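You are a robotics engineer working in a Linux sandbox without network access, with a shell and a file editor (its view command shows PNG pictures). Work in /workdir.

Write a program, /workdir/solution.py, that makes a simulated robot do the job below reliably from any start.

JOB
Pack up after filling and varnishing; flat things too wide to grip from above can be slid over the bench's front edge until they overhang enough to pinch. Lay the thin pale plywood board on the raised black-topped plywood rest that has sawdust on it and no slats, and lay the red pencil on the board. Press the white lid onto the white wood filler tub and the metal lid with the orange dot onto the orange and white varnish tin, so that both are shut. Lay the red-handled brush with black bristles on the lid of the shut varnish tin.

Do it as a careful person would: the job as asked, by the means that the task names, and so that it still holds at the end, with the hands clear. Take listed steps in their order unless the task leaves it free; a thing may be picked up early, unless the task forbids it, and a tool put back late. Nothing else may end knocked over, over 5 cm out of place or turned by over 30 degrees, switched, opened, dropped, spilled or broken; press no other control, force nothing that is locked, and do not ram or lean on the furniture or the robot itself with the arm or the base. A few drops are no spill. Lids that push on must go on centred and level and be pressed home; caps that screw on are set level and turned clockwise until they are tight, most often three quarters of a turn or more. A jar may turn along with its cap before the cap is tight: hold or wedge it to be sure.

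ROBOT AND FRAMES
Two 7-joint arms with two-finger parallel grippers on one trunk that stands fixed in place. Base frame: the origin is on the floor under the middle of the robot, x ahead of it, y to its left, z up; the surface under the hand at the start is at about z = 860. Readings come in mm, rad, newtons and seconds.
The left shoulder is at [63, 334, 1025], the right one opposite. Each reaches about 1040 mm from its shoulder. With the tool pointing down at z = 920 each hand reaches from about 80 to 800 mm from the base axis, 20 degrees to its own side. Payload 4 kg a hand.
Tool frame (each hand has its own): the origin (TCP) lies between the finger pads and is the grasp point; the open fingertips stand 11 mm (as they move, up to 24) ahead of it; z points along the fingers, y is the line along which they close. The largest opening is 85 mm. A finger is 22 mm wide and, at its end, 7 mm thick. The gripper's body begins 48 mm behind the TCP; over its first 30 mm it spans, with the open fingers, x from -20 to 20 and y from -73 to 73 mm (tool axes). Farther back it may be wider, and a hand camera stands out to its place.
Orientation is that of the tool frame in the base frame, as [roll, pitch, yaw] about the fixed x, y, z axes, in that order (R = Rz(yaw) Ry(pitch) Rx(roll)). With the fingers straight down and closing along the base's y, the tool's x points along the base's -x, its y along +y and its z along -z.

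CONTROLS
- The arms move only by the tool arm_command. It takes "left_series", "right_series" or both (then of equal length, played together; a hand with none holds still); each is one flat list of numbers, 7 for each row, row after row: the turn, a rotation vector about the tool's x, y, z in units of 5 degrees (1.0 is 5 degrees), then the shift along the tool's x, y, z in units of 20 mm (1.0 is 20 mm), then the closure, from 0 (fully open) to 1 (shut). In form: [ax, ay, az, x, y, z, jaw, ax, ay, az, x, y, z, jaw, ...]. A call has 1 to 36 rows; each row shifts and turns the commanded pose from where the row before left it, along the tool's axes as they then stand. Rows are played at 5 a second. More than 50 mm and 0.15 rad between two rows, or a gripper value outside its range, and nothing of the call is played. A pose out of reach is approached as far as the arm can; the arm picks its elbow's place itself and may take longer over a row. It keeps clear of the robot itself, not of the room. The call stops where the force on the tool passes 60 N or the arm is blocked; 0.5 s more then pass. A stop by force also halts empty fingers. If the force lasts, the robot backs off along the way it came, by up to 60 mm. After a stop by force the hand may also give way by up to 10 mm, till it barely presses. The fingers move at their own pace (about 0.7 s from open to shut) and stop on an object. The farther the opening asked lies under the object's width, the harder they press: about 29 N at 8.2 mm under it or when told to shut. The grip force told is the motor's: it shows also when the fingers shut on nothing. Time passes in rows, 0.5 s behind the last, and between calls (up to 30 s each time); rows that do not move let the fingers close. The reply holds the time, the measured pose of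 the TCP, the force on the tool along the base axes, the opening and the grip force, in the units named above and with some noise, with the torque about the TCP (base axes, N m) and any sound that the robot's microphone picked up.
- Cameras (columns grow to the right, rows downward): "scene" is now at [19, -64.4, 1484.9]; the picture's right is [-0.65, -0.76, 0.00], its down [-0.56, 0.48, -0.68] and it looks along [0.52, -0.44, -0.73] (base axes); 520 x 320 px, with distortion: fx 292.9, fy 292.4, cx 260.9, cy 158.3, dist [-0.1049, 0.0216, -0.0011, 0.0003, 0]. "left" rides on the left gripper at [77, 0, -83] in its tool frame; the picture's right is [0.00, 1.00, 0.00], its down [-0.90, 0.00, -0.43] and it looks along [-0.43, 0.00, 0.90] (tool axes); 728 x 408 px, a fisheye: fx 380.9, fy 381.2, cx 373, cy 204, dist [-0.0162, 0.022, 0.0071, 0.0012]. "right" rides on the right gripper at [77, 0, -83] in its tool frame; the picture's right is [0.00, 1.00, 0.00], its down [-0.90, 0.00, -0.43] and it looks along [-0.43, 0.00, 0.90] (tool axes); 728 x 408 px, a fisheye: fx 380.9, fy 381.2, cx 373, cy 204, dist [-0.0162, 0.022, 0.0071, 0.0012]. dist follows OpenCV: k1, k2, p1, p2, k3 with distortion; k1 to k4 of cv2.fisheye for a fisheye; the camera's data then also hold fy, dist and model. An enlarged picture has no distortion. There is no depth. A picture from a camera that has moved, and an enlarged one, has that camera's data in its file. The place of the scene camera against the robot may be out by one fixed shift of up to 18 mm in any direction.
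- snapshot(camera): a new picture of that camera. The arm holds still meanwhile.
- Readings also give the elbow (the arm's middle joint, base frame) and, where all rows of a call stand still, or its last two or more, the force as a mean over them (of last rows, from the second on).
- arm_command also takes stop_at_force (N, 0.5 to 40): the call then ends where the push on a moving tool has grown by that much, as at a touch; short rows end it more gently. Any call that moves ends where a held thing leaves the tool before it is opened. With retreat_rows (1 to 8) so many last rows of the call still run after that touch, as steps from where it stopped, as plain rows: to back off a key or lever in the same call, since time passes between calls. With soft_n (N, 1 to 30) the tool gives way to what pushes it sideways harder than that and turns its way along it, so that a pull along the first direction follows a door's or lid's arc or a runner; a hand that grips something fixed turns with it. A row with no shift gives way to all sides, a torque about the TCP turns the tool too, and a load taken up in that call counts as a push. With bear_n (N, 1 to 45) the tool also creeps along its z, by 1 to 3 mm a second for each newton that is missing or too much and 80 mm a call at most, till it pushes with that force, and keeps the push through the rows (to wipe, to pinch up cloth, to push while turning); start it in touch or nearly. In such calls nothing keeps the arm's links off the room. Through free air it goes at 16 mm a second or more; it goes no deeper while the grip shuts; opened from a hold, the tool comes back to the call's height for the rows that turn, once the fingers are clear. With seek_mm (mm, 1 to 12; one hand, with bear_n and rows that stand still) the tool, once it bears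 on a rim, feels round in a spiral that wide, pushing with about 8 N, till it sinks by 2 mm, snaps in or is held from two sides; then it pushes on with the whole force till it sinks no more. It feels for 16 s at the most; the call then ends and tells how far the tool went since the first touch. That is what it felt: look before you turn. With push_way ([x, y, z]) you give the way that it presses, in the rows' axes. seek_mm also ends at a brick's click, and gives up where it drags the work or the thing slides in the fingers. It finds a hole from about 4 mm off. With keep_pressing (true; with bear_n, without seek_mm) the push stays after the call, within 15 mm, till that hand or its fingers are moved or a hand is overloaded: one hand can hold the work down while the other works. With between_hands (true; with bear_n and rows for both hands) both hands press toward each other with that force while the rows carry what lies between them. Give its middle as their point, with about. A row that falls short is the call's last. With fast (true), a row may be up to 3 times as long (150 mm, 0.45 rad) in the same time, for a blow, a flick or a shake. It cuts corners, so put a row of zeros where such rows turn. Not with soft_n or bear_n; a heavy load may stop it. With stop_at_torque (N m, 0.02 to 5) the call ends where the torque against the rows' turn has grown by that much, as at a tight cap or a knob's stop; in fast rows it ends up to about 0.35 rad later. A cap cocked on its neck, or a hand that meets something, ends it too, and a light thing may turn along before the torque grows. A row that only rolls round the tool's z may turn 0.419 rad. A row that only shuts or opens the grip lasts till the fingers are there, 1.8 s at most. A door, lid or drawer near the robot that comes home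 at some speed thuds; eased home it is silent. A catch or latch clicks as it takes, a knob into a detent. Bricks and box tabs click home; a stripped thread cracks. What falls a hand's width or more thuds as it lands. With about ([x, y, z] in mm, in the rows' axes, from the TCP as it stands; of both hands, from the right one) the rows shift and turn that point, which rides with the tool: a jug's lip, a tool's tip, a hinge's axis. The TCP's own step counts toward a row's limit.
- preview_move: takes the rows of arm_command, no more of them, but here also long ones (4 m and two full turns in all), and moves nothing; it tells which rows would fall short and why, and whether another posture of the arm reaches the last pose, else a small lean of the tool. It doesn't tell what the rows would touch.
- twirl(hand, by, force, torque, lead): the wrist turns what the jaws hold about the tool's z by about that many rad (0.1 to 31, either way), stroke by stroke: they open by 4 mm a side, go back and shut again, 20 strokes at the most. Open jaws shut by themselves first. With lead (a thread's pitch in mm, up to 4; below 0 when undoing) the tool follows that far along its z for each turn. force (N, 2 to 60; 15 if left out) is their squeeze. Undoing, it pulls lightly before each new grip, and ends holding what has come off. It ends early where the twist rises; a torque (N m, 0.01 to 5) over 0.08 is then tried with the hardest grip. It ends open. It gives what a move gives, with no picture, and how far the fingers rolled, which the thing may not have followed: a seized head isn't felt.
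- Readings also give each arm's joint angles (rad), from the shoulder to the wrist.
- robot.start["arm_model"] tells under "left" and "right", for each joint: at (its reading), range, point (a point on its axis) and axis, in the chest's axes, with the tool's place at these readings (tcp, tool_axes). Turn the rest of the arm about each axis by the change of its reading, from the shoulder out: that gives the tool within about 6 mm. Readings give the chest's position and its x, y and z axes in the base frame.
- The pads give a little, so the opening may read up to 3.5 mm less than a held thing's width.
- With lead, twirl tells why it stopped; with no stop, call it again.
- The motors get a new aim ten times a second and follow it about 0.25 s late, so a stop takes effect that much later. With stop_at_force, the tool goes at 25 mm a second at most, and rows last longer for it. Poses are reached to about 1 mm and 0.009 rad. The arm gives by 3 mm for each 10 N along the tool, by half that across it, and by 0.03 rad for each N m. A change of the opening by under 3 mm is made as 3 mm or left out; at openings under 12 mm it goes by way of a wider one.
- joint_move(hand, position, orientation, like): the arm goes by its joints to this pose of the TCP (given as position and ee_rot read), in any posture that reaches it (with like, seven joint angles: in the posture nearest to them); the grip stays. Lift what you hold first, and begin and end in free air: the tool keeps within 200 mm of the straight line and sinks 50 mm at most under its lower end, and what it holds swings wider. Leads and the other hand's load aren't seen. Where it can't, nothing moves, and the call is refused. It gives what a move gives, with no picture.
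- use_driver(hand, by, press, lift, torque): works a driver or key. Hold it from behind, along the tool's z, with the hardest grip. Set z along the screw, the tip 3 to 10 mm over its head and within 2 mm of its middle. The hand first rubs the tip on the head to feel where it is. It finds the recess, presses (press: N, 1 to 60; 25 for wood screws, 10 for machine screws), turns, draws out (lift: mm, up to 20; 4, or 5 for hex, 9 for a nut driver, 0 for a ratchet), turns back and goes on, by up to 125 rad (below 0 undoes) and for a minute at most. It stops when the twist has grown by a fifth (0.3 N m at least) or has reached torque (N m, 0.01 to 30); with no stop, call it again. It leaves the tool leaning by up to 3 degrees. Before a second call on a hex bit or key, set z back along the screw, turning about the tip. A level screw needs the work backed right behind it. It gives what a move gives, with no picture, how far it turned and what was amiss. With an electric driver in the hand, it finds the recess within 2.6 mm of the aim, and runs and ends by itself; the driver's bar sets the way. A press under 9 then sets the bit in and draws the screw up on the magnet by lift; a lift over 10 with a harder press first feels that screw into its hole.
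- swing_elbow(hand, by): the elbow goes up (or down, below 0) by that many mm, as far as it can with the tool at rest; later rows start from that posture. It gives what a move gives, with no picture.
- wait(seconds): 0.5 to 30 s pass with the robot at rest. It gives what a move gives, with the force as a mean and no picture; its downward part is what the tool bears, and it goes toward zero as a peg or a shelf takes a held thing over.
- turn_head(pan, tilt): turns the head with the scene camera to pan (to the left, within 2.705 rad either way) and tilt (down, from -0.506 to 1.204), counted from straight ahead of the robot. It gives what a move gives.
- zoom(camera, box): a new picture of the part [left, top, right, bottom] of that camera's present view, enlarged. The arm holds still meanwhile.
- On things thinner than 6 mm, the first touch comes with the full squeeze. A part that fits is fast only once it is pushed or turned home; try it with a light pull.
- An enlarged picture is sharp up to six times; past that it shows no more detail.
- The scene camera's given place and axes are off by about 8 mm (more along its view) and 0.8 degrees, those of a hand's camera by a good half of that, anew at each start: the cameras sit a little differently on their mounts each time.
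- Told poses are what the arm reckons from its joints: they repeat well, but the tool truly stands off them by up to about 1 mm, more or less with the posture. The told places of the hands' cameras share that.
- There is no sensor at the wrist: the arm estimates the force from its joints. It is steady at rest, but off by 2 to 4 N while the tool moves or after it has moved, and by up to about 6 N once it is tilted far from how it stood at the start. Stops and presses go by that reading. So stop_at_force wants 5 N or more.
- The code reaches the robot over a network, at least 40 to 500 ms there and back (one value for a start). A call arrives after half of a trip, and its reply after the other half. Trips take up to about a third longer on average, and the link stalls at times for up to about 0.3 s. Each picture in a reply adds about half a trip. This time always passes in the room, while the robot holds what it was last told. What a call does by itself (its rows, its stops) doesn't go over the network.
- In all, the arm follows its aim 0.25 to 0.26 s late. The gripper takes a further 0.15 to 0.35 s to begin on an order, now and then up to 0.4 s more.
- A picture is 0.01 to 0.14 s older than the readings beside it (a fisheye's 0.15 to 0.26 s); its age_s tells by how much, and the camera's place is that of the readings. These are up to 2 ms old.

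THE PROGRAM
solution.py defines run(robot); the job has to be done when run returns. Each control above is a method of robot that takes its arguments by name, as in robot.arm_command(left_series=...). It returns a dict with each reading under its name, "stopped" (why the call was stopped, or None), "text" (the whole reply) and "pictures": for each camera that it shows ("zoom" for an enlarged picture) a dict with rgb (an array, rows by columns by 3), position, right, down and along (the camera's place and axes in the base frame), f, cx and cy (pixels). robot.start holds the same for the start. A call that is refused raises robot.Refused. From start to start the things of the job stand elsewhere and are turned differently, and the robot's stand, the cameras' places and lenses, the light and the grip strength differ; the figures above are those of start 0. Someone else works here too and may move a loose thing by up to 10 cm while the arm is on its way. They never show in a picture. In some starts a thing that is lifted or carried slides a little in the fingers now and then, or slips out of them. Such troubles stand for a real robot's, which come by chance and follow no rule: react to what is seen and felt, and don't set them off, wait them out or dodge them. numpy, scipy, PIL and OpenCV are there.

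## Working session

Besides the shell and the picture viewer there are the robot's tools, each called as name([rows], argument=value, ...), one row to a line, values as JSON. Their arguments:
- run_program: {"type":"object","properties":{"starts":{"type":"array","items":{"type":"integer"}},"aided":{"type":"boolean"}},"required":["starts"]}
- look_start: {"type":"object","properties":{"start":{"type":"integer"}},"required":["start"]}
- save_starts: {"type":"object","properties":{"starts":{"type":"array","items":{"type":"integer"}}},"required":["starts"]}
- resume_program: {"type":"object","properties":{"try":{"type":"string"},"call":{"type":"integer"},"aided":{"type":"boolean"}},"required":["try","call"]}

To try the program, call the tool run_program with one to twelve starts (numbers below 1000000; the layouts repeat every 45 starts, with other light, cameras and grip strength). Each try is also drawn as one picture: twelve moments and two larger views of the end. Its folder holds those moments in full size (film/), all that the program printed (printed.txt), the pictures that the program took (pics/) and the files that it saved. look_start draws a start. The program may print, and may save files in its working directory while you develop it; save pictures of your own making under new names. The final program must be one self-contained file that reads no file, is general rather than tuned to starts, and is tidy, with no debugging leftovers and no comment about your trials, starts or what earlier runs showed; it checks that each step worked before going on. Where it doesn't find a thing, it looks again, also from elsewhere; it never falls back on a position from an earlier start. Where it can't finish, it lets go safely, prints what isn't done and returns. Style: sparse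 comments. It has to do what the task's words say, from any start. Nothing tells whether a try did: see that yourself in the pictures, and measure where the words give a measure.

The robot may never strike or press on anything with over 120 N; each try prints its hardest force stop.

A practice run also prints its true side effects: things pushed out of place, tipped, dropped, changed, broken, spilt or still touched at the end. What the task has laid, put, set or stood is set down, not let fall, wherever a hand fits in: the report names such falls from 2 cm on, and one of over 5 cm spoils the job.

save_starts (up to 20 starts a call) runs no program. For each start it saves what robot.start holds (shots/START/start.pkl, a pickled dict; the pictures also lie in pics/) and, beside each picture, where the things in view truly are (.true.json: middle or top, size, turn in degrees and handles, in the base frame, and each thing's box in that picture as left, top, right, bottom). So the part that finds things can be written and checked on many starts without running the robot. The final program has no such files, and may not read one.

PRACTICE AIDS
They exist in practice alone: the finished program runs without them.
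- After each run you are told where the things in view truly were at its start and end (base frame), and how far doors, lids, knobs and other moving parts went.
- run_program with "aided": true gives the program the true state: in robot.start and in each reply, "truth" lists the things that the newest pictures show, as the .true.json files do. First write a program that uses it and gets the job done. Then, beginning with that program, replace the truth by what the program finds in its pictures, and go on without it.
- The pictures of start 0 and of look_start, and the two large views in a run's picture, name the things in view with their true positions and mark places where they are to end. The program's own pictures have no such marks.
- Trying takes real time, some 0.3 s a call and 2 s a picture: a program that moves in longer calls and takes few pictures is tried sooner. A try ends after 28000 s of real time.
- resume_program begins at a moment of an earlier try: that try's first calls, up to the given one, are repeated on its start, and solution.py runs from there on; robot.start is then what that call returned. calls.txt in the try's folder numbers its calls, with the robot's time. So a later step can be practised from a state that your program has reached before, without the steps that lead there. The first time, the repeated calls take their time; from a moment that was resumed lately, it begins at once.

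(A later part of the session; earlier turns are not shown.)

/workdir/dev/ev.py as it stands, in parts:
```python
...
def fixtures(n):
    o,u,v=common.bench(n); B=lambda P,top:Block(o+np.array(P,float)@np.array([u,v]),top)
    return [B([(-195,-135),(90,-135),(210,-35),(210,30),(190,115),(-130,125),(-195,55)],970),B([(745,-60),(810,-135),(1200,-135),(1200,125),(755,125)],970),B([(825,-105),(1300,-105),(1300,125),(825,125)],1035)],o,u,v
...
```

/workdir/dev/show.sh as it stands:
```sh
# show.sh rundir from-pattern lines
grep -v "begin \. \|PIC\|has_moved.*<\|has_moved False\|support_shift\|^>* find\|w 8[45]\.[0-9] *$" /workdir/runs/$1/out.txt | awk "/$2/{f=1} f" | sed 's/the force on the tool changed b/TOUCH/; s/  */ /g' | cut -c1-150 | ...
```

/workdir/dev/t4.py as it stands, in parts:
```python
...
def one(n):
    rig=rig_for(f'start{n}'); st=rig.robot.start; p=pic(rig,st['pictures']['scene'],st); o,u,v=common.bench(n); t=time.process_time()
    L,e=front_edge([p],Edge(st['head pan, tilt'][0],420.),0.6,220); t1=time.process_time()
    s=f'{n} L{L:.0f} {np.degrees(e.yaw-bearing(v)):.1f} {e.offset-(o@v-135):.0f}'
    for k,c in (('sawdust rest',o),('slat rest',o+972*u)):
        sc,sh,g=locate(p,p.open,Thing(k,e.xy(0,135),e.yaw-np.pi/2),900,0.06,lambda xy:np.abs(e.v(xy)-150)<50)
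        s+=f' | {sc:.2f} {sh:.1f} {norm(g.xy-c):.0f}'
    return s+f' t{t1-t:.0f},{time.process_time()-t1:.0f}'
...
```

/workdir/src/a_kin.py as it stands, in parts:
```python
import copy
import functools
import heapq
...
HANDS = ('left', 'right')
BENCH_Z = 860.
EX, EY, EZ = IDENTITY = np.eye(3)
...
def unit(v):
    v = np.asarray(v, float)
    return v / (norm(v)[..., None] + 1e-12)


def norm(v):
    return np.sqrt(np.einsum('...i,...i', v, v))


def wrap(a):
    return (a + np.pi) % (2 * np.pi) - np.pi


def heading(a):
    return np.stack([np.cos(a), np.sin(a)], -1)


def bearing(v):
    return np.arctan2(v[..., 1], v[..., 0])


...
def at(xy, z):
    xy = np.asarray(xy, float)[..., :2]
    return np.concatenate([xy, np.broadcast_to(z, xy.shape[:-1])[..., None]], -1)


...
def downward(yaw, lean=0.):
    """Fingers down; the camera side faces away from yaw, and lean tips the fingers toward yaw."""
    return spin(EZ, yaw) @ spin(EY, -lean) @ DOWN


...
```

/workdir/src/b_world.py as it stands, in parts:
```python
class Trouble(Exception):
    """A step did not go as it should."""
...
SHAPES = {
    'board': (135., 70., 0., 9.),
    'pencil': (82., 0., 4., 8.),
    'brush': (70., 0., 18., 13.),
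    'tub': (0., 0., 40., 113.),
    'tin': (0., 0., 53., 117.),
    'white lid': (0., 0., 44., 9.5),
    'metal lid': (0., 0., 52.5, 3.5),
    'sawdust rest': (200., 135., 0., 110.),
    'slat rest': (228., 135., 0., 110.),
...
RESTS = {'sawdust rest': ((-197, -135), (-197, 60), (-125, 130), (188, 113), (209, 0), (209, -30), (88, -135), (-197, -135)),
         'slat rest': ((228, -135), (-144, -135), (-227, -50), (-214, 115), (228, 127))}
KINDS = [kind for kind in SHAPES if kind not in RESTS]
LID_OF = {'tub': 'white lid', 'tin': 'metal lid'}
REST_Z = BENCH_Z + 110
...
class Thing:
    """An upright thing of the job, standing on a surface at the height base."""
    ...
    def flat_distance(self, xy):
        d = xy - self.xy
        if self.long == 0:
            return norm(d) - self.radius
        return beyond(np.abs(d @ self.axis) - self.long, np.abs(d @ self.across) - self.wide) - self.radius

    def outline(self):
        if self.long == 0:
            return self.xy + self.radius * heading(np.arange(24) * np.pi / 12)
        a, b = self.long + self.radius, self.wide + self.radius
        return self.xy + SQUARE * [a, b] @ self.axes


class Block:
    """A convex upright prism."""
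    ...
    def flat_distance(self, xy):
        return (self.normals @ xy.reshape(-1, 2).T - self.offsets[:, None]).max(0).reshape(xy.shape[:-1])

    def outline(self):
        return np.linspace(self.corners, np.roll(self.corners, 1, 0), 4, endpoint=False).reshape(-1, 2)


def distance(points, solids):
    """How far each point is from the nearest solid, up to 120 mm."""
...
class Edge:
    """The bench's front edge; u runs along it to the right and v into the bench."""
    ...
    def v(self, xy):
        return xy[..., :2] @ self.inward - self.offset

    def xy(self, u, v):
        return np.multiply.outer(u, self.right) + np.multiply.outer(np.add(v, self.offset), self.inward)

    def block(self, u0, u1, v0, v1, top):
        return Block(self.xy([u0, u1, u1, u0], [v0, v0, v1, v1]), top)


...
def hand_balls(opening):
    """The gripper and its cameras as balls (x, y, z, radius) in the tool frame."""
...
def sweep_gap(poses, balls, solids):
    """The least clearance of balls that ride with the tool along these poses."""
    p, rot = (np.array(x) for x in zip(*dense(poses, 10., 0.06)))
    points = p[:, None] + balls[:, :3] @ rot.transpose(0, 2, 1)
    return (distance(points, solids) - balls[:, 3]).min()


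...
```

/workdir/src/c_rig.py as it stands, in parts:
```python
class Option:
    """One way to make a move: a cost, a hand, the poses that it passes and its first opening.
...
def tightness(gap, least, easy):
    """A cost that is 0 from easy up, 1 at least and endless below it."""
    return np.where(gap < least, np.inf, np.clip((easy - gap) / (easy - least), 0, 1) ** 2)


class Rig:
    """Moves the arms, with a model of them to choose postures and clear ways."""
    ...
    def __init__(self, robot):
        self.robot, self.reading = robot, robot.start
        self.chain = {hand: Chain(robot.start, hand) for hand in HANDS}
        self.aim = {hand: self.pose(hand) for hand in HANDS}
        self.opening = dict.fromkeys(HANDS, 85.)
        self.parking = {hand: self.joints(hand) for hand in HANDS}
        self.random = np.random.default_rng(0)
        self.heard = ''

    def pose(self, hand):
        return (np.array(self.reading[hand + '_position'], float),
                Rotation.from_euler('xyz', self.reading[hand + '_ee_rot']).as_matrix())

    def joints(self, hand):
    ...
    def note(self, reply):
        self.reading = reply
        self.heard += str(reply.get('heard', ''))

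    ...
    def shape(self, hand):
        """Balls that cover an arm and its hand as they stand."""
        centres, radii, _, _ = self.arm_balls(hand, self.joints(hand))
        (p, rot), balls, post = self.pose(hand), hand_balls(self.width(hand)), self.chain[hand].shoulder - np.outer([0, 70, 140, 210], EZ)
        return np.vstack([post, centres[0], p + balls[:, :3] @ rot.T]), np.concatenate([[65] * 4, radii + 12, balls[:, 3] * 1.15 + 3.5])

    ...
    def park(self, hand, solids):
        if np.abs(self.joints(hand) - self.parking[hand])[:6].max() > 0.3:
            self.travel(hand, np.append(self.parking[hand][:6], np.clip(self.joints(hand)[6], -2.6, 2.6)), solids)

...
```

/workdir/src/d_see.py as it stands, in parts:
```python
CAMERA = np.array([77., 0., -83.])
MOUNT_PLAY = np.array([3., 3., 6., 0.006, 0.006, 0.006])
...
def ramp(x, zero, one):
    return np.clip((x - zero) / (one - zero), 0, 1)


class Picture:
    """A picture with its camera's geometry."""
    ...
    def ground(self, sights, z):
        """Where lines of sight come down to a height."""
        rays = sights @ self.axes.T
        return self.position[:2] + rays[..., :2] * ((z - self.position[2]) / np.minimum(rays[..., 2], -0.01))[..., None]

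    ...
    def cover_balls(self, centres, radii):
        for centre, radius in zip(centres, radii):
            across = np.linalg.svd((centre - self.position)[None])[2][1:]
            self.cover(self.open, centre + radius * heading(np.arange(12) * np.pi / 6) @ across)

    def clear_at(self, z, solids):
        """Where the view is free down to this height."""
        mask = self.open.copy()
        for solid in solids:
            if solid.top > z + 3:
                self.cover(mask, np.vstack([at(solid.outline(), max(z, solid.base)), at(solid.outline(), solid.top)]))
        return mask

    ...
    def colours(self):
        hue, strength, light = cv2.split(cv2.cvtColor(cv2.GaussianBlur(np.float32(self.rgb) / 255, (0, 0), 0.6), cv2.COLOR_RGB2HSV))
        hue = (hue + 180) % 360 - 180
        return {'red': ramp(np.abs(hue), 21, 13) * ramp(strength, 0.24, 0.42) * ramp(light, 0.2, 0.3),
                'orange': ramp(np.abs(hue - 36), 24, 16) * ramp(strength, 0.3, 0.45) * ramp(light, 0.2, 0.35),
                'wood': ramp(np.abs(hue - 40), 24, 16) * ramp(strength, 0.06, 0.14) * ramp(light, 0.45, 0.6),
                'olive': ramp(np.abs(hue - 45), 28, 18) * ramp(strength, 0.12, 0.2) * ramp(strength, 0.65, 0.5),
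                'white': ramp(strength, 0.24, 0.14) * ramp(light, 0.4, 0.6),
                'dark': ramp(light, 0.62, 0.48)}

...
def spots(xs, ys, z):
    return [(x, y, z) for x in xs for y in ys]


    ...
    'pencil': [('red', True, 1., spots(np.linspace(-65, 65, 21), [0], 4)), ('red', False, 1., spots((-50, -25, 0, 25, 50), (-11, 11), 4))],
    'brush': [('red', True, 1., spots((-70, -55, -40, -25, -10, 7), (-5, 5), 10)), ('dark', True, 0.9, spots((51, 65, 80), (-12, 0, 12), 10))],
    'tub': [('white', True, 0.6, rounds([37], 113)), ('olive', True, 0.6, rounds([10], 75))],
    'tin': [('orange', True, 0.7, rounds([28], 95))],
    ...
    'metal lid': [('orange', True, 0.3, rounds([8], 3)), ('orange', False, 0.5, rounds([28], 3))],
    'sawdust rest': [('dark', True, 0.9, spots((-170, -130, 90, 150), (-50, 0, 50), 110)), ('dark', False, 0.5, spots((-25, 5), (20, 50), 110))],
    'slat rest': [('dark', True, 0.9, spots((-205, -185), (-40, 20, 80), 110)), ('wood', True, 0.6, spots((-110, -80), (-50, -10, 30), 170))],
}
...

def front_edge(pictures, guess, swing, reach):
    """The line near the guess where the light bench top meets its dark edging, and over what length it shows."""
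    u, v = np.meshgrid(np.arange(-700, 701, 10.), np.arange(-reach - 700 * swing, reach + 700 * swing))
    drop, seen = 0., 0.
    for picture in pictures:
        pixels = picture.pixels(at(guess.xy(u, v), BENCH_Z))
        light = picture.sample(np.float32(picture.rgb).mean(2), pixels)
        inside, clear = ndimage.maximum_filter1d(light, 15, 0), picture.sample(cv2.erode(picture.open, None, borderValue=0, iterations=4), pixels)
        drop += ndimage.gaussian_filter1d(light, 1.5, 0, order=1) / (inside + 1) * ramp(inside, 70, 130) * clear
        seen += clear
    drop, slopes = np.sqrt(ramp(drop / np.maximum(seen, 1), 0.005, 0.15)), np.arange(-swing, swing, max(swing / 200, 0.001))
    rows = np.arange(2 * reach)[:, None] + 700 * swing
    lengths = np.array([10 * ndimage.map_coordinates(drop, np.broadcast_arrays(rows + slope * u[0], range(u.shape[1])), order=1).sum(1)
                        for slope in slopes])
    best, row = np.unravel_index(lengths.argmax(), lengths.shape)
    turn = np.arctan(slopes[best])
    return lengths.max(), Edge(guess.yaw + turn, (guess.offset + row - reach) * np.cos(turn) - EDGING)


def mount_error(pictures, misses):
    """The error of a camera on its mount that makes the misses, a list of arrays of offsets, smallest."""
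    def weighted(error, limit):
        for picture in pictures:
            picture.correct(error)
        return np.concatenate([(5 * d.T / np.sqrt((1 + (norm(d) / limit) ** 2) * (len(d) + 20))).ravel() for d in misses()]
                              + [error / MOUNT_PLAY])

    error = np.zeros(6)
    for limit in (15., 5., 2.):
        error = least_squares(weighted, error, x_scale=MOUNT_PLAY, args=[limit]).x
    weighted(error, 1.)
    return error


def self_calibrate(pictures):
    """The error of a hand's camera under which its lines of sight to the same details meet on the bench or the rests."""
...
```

```bash
cd /workdir && cat > src/e_look.py <<'EOF'


# Scores from which a sighting counts as a hint and as certain.
LIKELY, SURE = 0.22, 0.33


def apart(one, two):
    """How far a thing is from where it was; a slim one may be further off along its length."""
    along, across = two.axes @ (one.xy - two.xy)
    return np.hypot(along * (0.4 if two.kind == 'pencil' else 1), across) + 0.3 * two.long * abs(one.yaw - two.yaw)


class Lookout:
    """Keeps track of where things are, with the head's and the hands' cameras."""

    def __init__(self, robot):
        self.robot, self.rig, self.hand = robot, Rig(robot), 'right'
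        self.things, self.rests, self.unsure, self.snapped = {}, {}, set(KINDS), set()
        self.frames, self.frame_poses = dict(robot.start['pictures']), dict(self.rig.aim)
        self.errors = dict.fromkeys(self.frames, np.zeros(6))
        self.bench = self.edge = self.rest = self.bay = self.span = None
        self.fixtures, self.raised = [], []

    def solids(self, *without, bench=True):
        return [self.bench] * bench + self.fixtures + [thing for kind, thing in self.things.items() if kind not in without]

    def begin(self, options):
        plan = self.rig.begin(options, self.solids())
        self.hand = plan.hand
        return plan

    def clear_hands(self):
        for hand in sorted(HANDS, key=lambda hand: hand != self.hand):
            self.rig.park(hand, self.solids())

    def masked(self, data, camera, scale=1.):
        picture = Picture(data, self.errors[camera], scale)
        for hand in HANDS:
            picture.cover_balls(*self.rig.shape(hand))
        return picture

    def snapshot(self, camera):
        self.frames[camera] = self.robot.snapshot(camera=camera)['pictures'][camera]
        if camera in HANDS:
            self.frame_poses[camera] = self.rig.pose(camera)
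        return self.masked(self.frames[camera], camera)

    def close_up(self, camera, solid, margin=0.):
        """An enlarged picture of a solid, which is exposed for that part alone; None if it is out of view."""
        rim = solid.outline() + margin * unit(solid.outline() - solid.xy)
        points, frame = np.vstack([at(rim, max(solid.base, BENCH_Z)), at(rim, solid.top)]), Picture(self.frames[camera], self.errors[camera])
        if camera in HANDS:
            (p, rot), (then, rot_then) = self.rig.pose(camera), self.frame_poses[camera]
            points = then + (points - p) @ rot @ rot_then.T
        pixels = np.int32(np.clip(frame.pixels(points), 0, frame.size - 1))
        if np.ptp(pixels, axis=0).min() < 16:
            return None
        data = self.robot.zoom(camera=camera, box=[*pixels.min(0).tolist(), *pixels.max(0).tolist()])['pictures']['zoom']
        return self.masked(data, camera, min(1., 1.6 * norm(points.mean(0) - frame.position) / data['f']))

    def face(self, pan):
        self.rig.note(self.robot.turn_head(pan=float(np.clip(pan, -2.7, 2.7)), tilt=0.8))
        return self.snapshot('scene')

    def look_at(self, target, away, slant=0., yaw=None, hands=HANDS):
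        """Points a hand's camera at a place, as nearly from this slant and with this yaw as an arm allows."""
        options, solids = [], self.solids()
        for hand, turn, lean, flip in itertools.product(hands, np.arange(-3, 4) * 0.6, (-0.15, 0.05, 0.3, 0.55, 0.8), (1, 0)):
            toward = bearing(target - self.rig.chain[hand].shoulder) + turn
            line = at(np.sin(lean) * heading(toward), -np.cos(lean))
            rot = downward(toward + np.pi * flip, (-lean if flip else lean) - 0.36)
            pose = (target - away * line - rot @ CAMERA, rot)
            hidden = distance(target - np.outer(np.arange(90, away, 15), line), solids).min() < 15
            cost = abs(lean - slant) + 0.05 * abs(turn) + hidden + 0.4 * (hand != self.hand)
            cost += 0 if yaw is None else 0.6 * abs(wrap(turn + np.pi * flip - yaw))
            options.append(Option(cost + float(tightness(sweep_gap([pose], hand_balls(85.), solids), 15, 40)), hand, [pose], 85.))
        self.begin(options)

    def locate(self, picture, guess, *limits):
        if picture is None:
            return 0., 0., guess
        others = [thing for kind, thing in self.things.items() if kind != guess.kind]
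        return locate(picture, picture.clear_at(guess.top, self.raised + others), guess, *limits)

    def sight(self, camera, guess, reach, swing):
        """How well a close-up shows a thing near the guess, the share of it that is in view, and where it is."""
        return self.locate(self.close_up(camera, guess, reach + 15), guess, reach, swing)

    def whereabouts(self, thing, reach, limit, cameras=None, swing=0.2):
        """The thing itself unless close-ups show that it has left its place; then its new place, or None."""
        doubts = []
        for camera in cameras or (self.hand, 'scene'):
            score, share, seen = self.sight(camera, thing, reach, swing)
            if score > LIKELY and apart(seen, thing) < limit + 3 * (camera == 'scene'):
                return thing
            if share > 0.5:
                doubts.append((score, seen if score > SURE else None))
        return max(doubts, key=lambda doubt: doubt[0], default=(0, thing))[1]

    def has_moved(self, thing, limit=5., cameras=None):
        moved = self.whereabouts(thing, 16., limit, cameras) is not thing
        if moved:
            self.unsure.add(thing.kind)
        return moved

    def views(self, last_seen):
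        """Pictures of ever more of the bench, each taken when it is asked for."""
        if last_seen:
            yield self.close_up(self.hand, last_seen, 120.)
        self.clear_hands()
        if last_seen:
            yield self.close_up('scene', last_seen, 140.)
        tiles = [self.edge.block(u - 220, u + 220, v - 180, v + 180, REST_Z)
                 for u in np.linspace(self.span[1], self.edge.u(self.rest.xy), 4) for v in (130, 370)]
        for tile in tiles:
            yield self.close_up('scene', tile)
        for tile in tiles:
            with contextlib.suppress(OutOfReach):
                self.look_at(at(tile.xy, BENCH_Z), 440.)
                yield self.close_up(self.hand, tile)

    def guesses(self, kind, pictures):
        """Where a thing was last seen, and then where pictures hint at it on anything that it may lie on."""
        if kind in self.things:
            yield self.things[kind]
        below = {'pencil': ['board'], 'brush': ['metal lid', 'white lid', 'board']}.get(kind, [])
        supports = [self.things[name] for name in below if name in self.things] + [self.bay] + [self.rest] * (kind not in LID_OF)
        supports += [Block(self.bay.corners, Thing(pot, EX).top) for pot, lid in LID_OF.items() if lid == kind]
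        for picture in itertools.chain(pictures, self.views(self.things.get(kind))):
            hints = [self.locate(picture, Thing(kind, s.xy, 0., s.top), 600., np.pi, lambda xy: s.flat_distance(xy) < 0) for s in supports]
            yield from (thing for score, share, thing in sorted(hints, key=lambda hint: -hint[0]) if score > LIKELY and share > 0.5)

    def find(self, kind, pictures=()):
        """Measures a thing from close by, and searches for it if it is not where it was."""
        lid = self.things.get(LID_OF.get(kind))
        if lid and lid.base > REST_Z - 20 and self.rest.flat_distance(lid.xy) > 0:
            return self.find_under(lid, kind)
        self.unsure.add(kind)
        for k, guess in enumerate(self.guesses(kind, pictures)):
            with contextlib.suppress(OutOfReach):
                self.look_at(at(guess.xy, guess.top), 330. if guess.wide else 260., 0.3 * (k % 2))
                score, share, thing = self.sight(self.hand, guess, 40., 0.5)
                if score > SURE:
                    return self.remember(thing)
        raise Trouble(f'the {kind} is nowhere to be seen')

    def find_under(self, lid, kind):
        """A pot is right under its shut lid; under a loose one it is measured from the side."""
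        pot = Thing(kind, lid.xy)
        if kind not in self.snapped:
            self.look_at(pot.middle, 290., 0.8)
            score, _, seen = max((self.sight(camera, pot, 45., 0.) for camera in (self.hand, 'scene')), key=lambda result: result[0])
            pot = seen if score > LIKELY / 2 else pot
        return self.remember(pot)

    def remember(self, thing):
        self.things[thing.kind] = thing
        self.unsure.discard(thing.kind)
        return thing

    def expect(self, thing):
        self.things[thing.kind] = thing
        self.unsure.add(thing.kind)

    def refresh(self):
        """Measures what was handled or has been moved, upper things before those that they may hide."""
        for kind in KINDS:
            if kind in self.unsure or kind in self.snapped or self.has_moved(self.things[kind], 8., ['scene']):
                self.find(kind)

    def find_bench(self):
        first = self.robot.start['head pan, tilt'][0]
        for pan in (first, 0., 0.9, -0.9, 1.8, -1.8):
            length, self.edge = front_edge([self.face(pan)], Edge(pan, 420.), 0.6, 220)
            if length > 450:
                self.bench = self.edge.block(-2000, 2000, 0, 900, BENCH_Z)
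                self.fixtures = [self.edge.block(-2000, 2000, 0, 900, BENCH_Z + 235), self.edge.block(-2000, 2000, 560, 900, 2000)]
                return
        raise Trouble('the bench is nowhere to be seen')

    def map_rests(self, pictures, reach):
        """Finds both rests, and marks off the tools and bottles beside and behind them."""
        edge = self.edge
        for kind in RESTS:
            guess = Thing(kind, self.rests[kind].xy if kind in self.rests else edge.xy(0, 135), edge.yaw - np.pi / 2)
            score, share, seen = max((locate(p, p.open, guess, reach, 0., lambda xy: np.abs(edge.v(xy) - 150) < 50) for p in pictures),
                                     key=lambda result: result[0] * result[1])
            if score < LIKELY and kind not in self.rests:
                raise Trouble(f'the {kind} is nowhere to be seen')
            self.rests[kind] = seen
        self.rest, other = (Block(rest.xy + RESTS[kind] @ rest.axes, REST_Z) for kind, rest in self.rests.items())
        self.span = left, right = edge.u(self.rest.corners).max(), edge.u(other.corners).min()
        self.bench, self.bay = edge.block(-2000, 2000, 0, 900, BENCH_Z), edge.block(left - 60, right + 200, -10, 545, BENCH_Z)
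        self.raised = [self.rest, other, edge.block(right + 80, right + 550, 30, 260, REST_Z + 65)]
        self.fixtures = self.raised + [edge.block(left + u0, left + u1, v0, v1, BENCH_Z + height) for u0, u1, v0, v1, height in CLUTTER]

    def calibrate_hand(self, hand):
        """Looks at the hand's side of the bench in five ways, to learn how its camera sits."""
        u, pictures = self.span[0] + 20 if hand == 'left' else self.span[1] - 125, []
        for aside, away, slant, yaw in ((-180, 460., 0., None), (70, 460., 0., None), (0, 330., 0.4, np.pi), (0, 300., 0., 1.7), (0, 300., 0., -1.7)):
            with contextlib.suppress(OutOfReach):
                self.look_at(at(self.edge.xy(u + aside, 160), BENCH_Z + 30), away, slant, yaw, [hand])
                pictures.append(self.snapshot(hand))
        self.errors[hand] = self_calibrate(pictures)
        return pictures

    def calibrate_head(self):
        """Sets the head's camera by the things that the hands have measured."""
        frame, pairs = Picture(self.frames['scene'], self.errors['scene']), []
        for thing in [*self.things.values(), self.rests['sawdust rest']]:
            score, share, seen = self.sight('scene', thing, 55., 0.04)
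            if score > SURE and share > 0.5:
                pairs.append(((at(seen.xy, seen.top) - frame.position) @ frame.axes, thing))
        self.errors['scene'] = mount_error([frame], lambda: [frame.ground(sight[None], thing.top) - thing.xy for sight, thing in pairs], 3.)

    def survey(self):
        self.find_bench()
        for hand, side in zip(HANDS, (1.5, -1.5)):
            self.rig.parking[hand] = np.array([self.rig.chain[hand].sign[0] * (self.edge.yaw + side), 0.05, 0, 1.3, 0, 1.7, 0])
        self.clear_hands()
        self.map_rests([self.face(self.edge.yaw + turn) for turn in (0.5, 0., -0.5)], 1000.)
        unexplored = Block(self.bay.corners, REST_Z + 20)
        self.fixtures.append(unexplored)
        pictures = self.calibrate_hand('left') + self.calibrate_hand('right')
        self.edge = front_edge(pictures, self.edge, 0.05, 45)[1]
        self.map_rests(pictures, 70.)
        self.fixtures.append(unexplored)
        self.face(bearing(self.edge.xy(np.mean(self.span) - 80, 250)))
        for kind in KINDS:
            self.find(kind, sorted(pictures, key=lambda picture: norm(picture.position - at(self.bay.xy, 1500.))))
        self.fixtures.remove(unexplored)
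        self.clear_hands()
        self.calibrate_head()
EOF
python - <<'EOF'
s=open('/workdir/src/a_kin.py').read()
s=s.replace("import copy\n","import collections\nimport contextlib\nimport copy\n")
open('/workdir/src/a_kin.py','w').write(s)
s=open('/workdir/src/b_world.py').read()
s=s.replace("KINDS = [kind for kind in SHAPES if kind not in RESTS]\n","""# Room kept free of the arms, from the sawdust rest's right end and the bench's edge: u0, u1, v0, v1, height.
CLUTTER = ((-1100, -425, 0, 900, 240), (-1100, -190, 295, 900, 290), (-210, -25, 270, 900, 90), (-90, -40, 230, 280, 122),
           (-2000, 2000, 530, 900, 80), (-2000, 2000, 620, 900, 1200))
KINDS = ('brush', 'pencil', 'white lid', 'metal lid', 'tub', 'tin', 'board')
""")
open('/workdir/src/b_world.py','w').write(s)
s=open('/workdir/src/d_see.py').read()
s=s.replace("def mount_error(pictures, misses):","def mount_error(pictures, misses, play=1.):").replace("+ [error / MOUNT_PLAY])","+ [error / MOUNT_PLAY / play])").replace("args=[limit]).x\n    weighted","args=[limit * play]).x\n    weighted")
s=s.replace("""                'dark': ramp(light, 0.62, 0.48)}""","""                'grey': ramp(strength, 0.36, 0.24) * ramp(light, 0.75, 0.6),
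                'dark': ramp(light, 0.62, 0.48)}""")
s=s.replace("'sawdust rest': [('dark', True","'sawdust rest': [('grey', True").replace("'slat rest': [('dark', True","'slat rest': [('grey', True")
s=s.replace("spots((-170, -130, 90, 150), (-50, 0, 50), 110))","spots((-170, -130, 90, 150), (-50, 0, 50), 110) + spots((-70, 0, 50), (-100, -65), 110)),\n                    ")
s=s.replace("110)),\n                    , ('dark'","110)),\n                     ('dark'")
open('/workdir/src/d_see.py','w').write(s)
s=open('/workdir/src/c_rig.py').read()
s=s.replace("""        self.heard = ''

    def pose""","""        self.heard = ''
        octagon = heading(np.arange(8) * np.pi / 4)
        self.body = [Block(chain.shoulder[:2] + 66 * octagon, chain.shoulder[2] + 220) for chain in self.chain.values()]
        self.body.append(Block(self.MAST + 45 * octagon, self.CEILING))

    def pose""")
open('/workdir/src/c_rig.py','w').write(s)
EOF
grep -n "sawdust rest': \[" -A2 src/d_see.py; sh dev/show.sh 018_start5 "pinch_and_set" 60
```

```text
143:    'sawdust rest': [('grey', True, 0.9, spots((-170, -130, 90, 150), (-50, 0, 50), 110) + spots((-70, 0, 50), (-100, -65), 110)),
144-                     ('dark', False, 0.5, spots((-25, 5), (20, 50), 110))],
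145-    'slat rest': [('grey', True, 0.9, spots((-205, -185), (-40, 20, 80), 110)), ('wood', True, 0.6, spots((-110, -80), (-50, -10, 30), 170))],
>> pinch_and_set <board 383.0 471.0 45 z860> .
>>> slide_to_edge <board 383.0 471.0 45 z860> .
>>>> drag [<board 383.0 471.0 45 z860> <board 279.7 367.7 45 z860>]
>>>>> begin .
 64 116s a l [380.9 474.5 962.5] F [ 0.2 0.1 -0.8] w 50.5 
<<<<< begin (left cost 0.70 z[-0.2 0.2 -1. ] q[-2.5 -1.2 -1.2 1.8 -0.8 1.6 -0.8]) cpu0.7
 65 117s a l [380.3 474.7 908.6] F [-1. -0.2 -1.3] w 50.5 
 67 122s a l [379.9 474.3 892.4] F [-0.1 -1. -1.2] w 50.5 stop=5.0 TOUCH 
 69 129s a l [276.5 369.1 891.8] F [3.8 4.5 7.8] w 51.3 bear=9.0 
 TRUE board 294 376 864 -44 0
 70 130s a l [274.7 367.8 919.3] F [-0.9 -0.5 -1. ] w 49.6 the held thing left the tool; t 
 71 131s a l [275.8 368.9 959.5] F [-0.6 -0.5 -1.6] w 49.6 
>>>> begin .
<<<< begin (left cost 0.15 z[-0.2 0.3 -1. ] q[-1.8 -0.8 -1. 1.8 -0.4 1.7 -1.2]) cpu0.1
<<< find <board 294.0 376.0 46 z860> cpu0.1
>>> slide_to_edge <board 294.0 376.0 46 z860> .
>>>> drag [<board 294.0 376.0 46 z860> <board 282.7 364.7 45 z860>]
>>>>> begin .
 78 146s a l [292.4 379.9 962.1] F [ 0.3 -0.1 -1.1] w 50.5 
<<<<< begin (left cost 0.44 z[-0.1 0.3 -1. ] q[-2. -0.9 -1.1 2.1 -0.6 1.3 -0.9]) cpu0.3
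 79 147s a l [292.1 380.4 908.6] F [-1. -1.9 -0.5] w 50.5 
 81 152s a l [292. 380.3 892.3] F [-0.2 -0.9 -0.3] w 50.5 stop=5.0 TOUCH 
 83 154s a l [280.8 366.3 892. ] F [ 0.5 0.2 10.5] w 49.9 bear=9.0 
 TRUE board 284 363 864 -44 0
 84 156s a l [278.5 365.3 958.7] F [-1.1 -0.7 -0.5] w 49.3 
>>>> begin .
<<<< begin (left cost 0.15 z[-0.2 0.3 -1. ] q[-1.8 -0.8 -1. 1.8 -0.4 1.7 -1.2]) cpu0.1
<<< find <board 284.0 363.0 46 z860> cpu0.1
>>> begin .
 REFUSED joint_move right [ 0.4 0.9 -0.7 2.3 -1.5 1.3 -1.1] from [-0.1 0.5 -0.2 1.8 -0.8 1.5 -0.6] it found no way there; nothing moved
 REFUSED joint_move right [ 0.2 1. -0.5 2.1 -1.6 1.3 -0.8] from [ 0. 0.8 -0.4 2. -1.2 1.4 -0.7] it found no way there; nothing moved
 100 PREVIEW right hand would fall short: row 8, 9, 10, 11 (row 8: the arm would meet the other arm; short by 50.0 mm and 0.122 rad; no clear posture 
 102 PREVIEW right hand would fall short: row 7, 8, 9, 10 (row 7: the arm would meet the other arm; short by 46.0 mm and 0.052 rad; no clear posture r
 105 194s a r [215.5 217. 864.8] F [-1.2 -0.9 2.7] w 36.0 
<<< begin (right cost 0.64 z[-0.1 1. 0. ] q[ 0.4 1.4 -0.7 2.2 -2.3 1.2 -0.8]) cpu6.8
 106 195s a r [215.6 217. 864.8] F [-1.2 -1. 2.6] w 36.0 
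 107 197s a r [212.2 261.5 863.9] F [-1.7 -0.8 3.2] w 36.0 stop=8.0 
 108 199s a r [212.1 261.6 864.5] F [-2.2 -0.4 5.8] w 8.7 
 109 203s a r [ 154.3 392.6 1037.9] F [9.1 2.6 0.7] w 8.7 
 TRUE board 70 495 1035 50 1
 110 204s a r [ 151.1 392.5 1037.4] F [14. 8.1 -1.4] w 9.3 
 TRUE board 64 492 1035 53 1
 111 205s a r [ 144.6 391.6 1037.4] F [14.6 10.4 -3.6] w 9.3 
 TRUE board 56 490 1036 56 1
 112 207s a r [ 145.9 393.5 1037.2] F [0. 3.3 2.1] w 8.7 stop=6.0 TOUCH 
 TRUE board 58 492 1036 56 1
!! pinch_and_set Trouble the board is caught on something
! lay_board Trouble the board is caught on something
> let_go
 113 211s a r [210.7 258.5 886.1] F [-0.5 -4.5 6. ] w 20.9 
 TRUE board 231 377 947 4 30
 114 214s a r [209.7 260.3 870.3] F [-1.5 -2.4 11.5] w 22.0 stop=8.0 
 TRUE board 230 375 940 3 35
 115 216s a r [208.9 259.5 871.2] F [-2.7 -0.3 2.4] w 36.0 OUT OF REACH 
 TRUE board 230 371 937 2 34
 116 218s a r [216. 216.8 857. ] F [-2.5 -0.5 3.2] w 36.5 
> refresh
> lay_board
>>> begin .
 118 222s j r [370.9 83.8 891.8] F [-2.4 0.5 3.8] w 36.0 LIKE [-0.1 1.7 -0.7 2.2 -1.9 1.3 -1.3] [ 0.3 1.5 -0.3 2.2 -2.1 1.9 -1.6]
```

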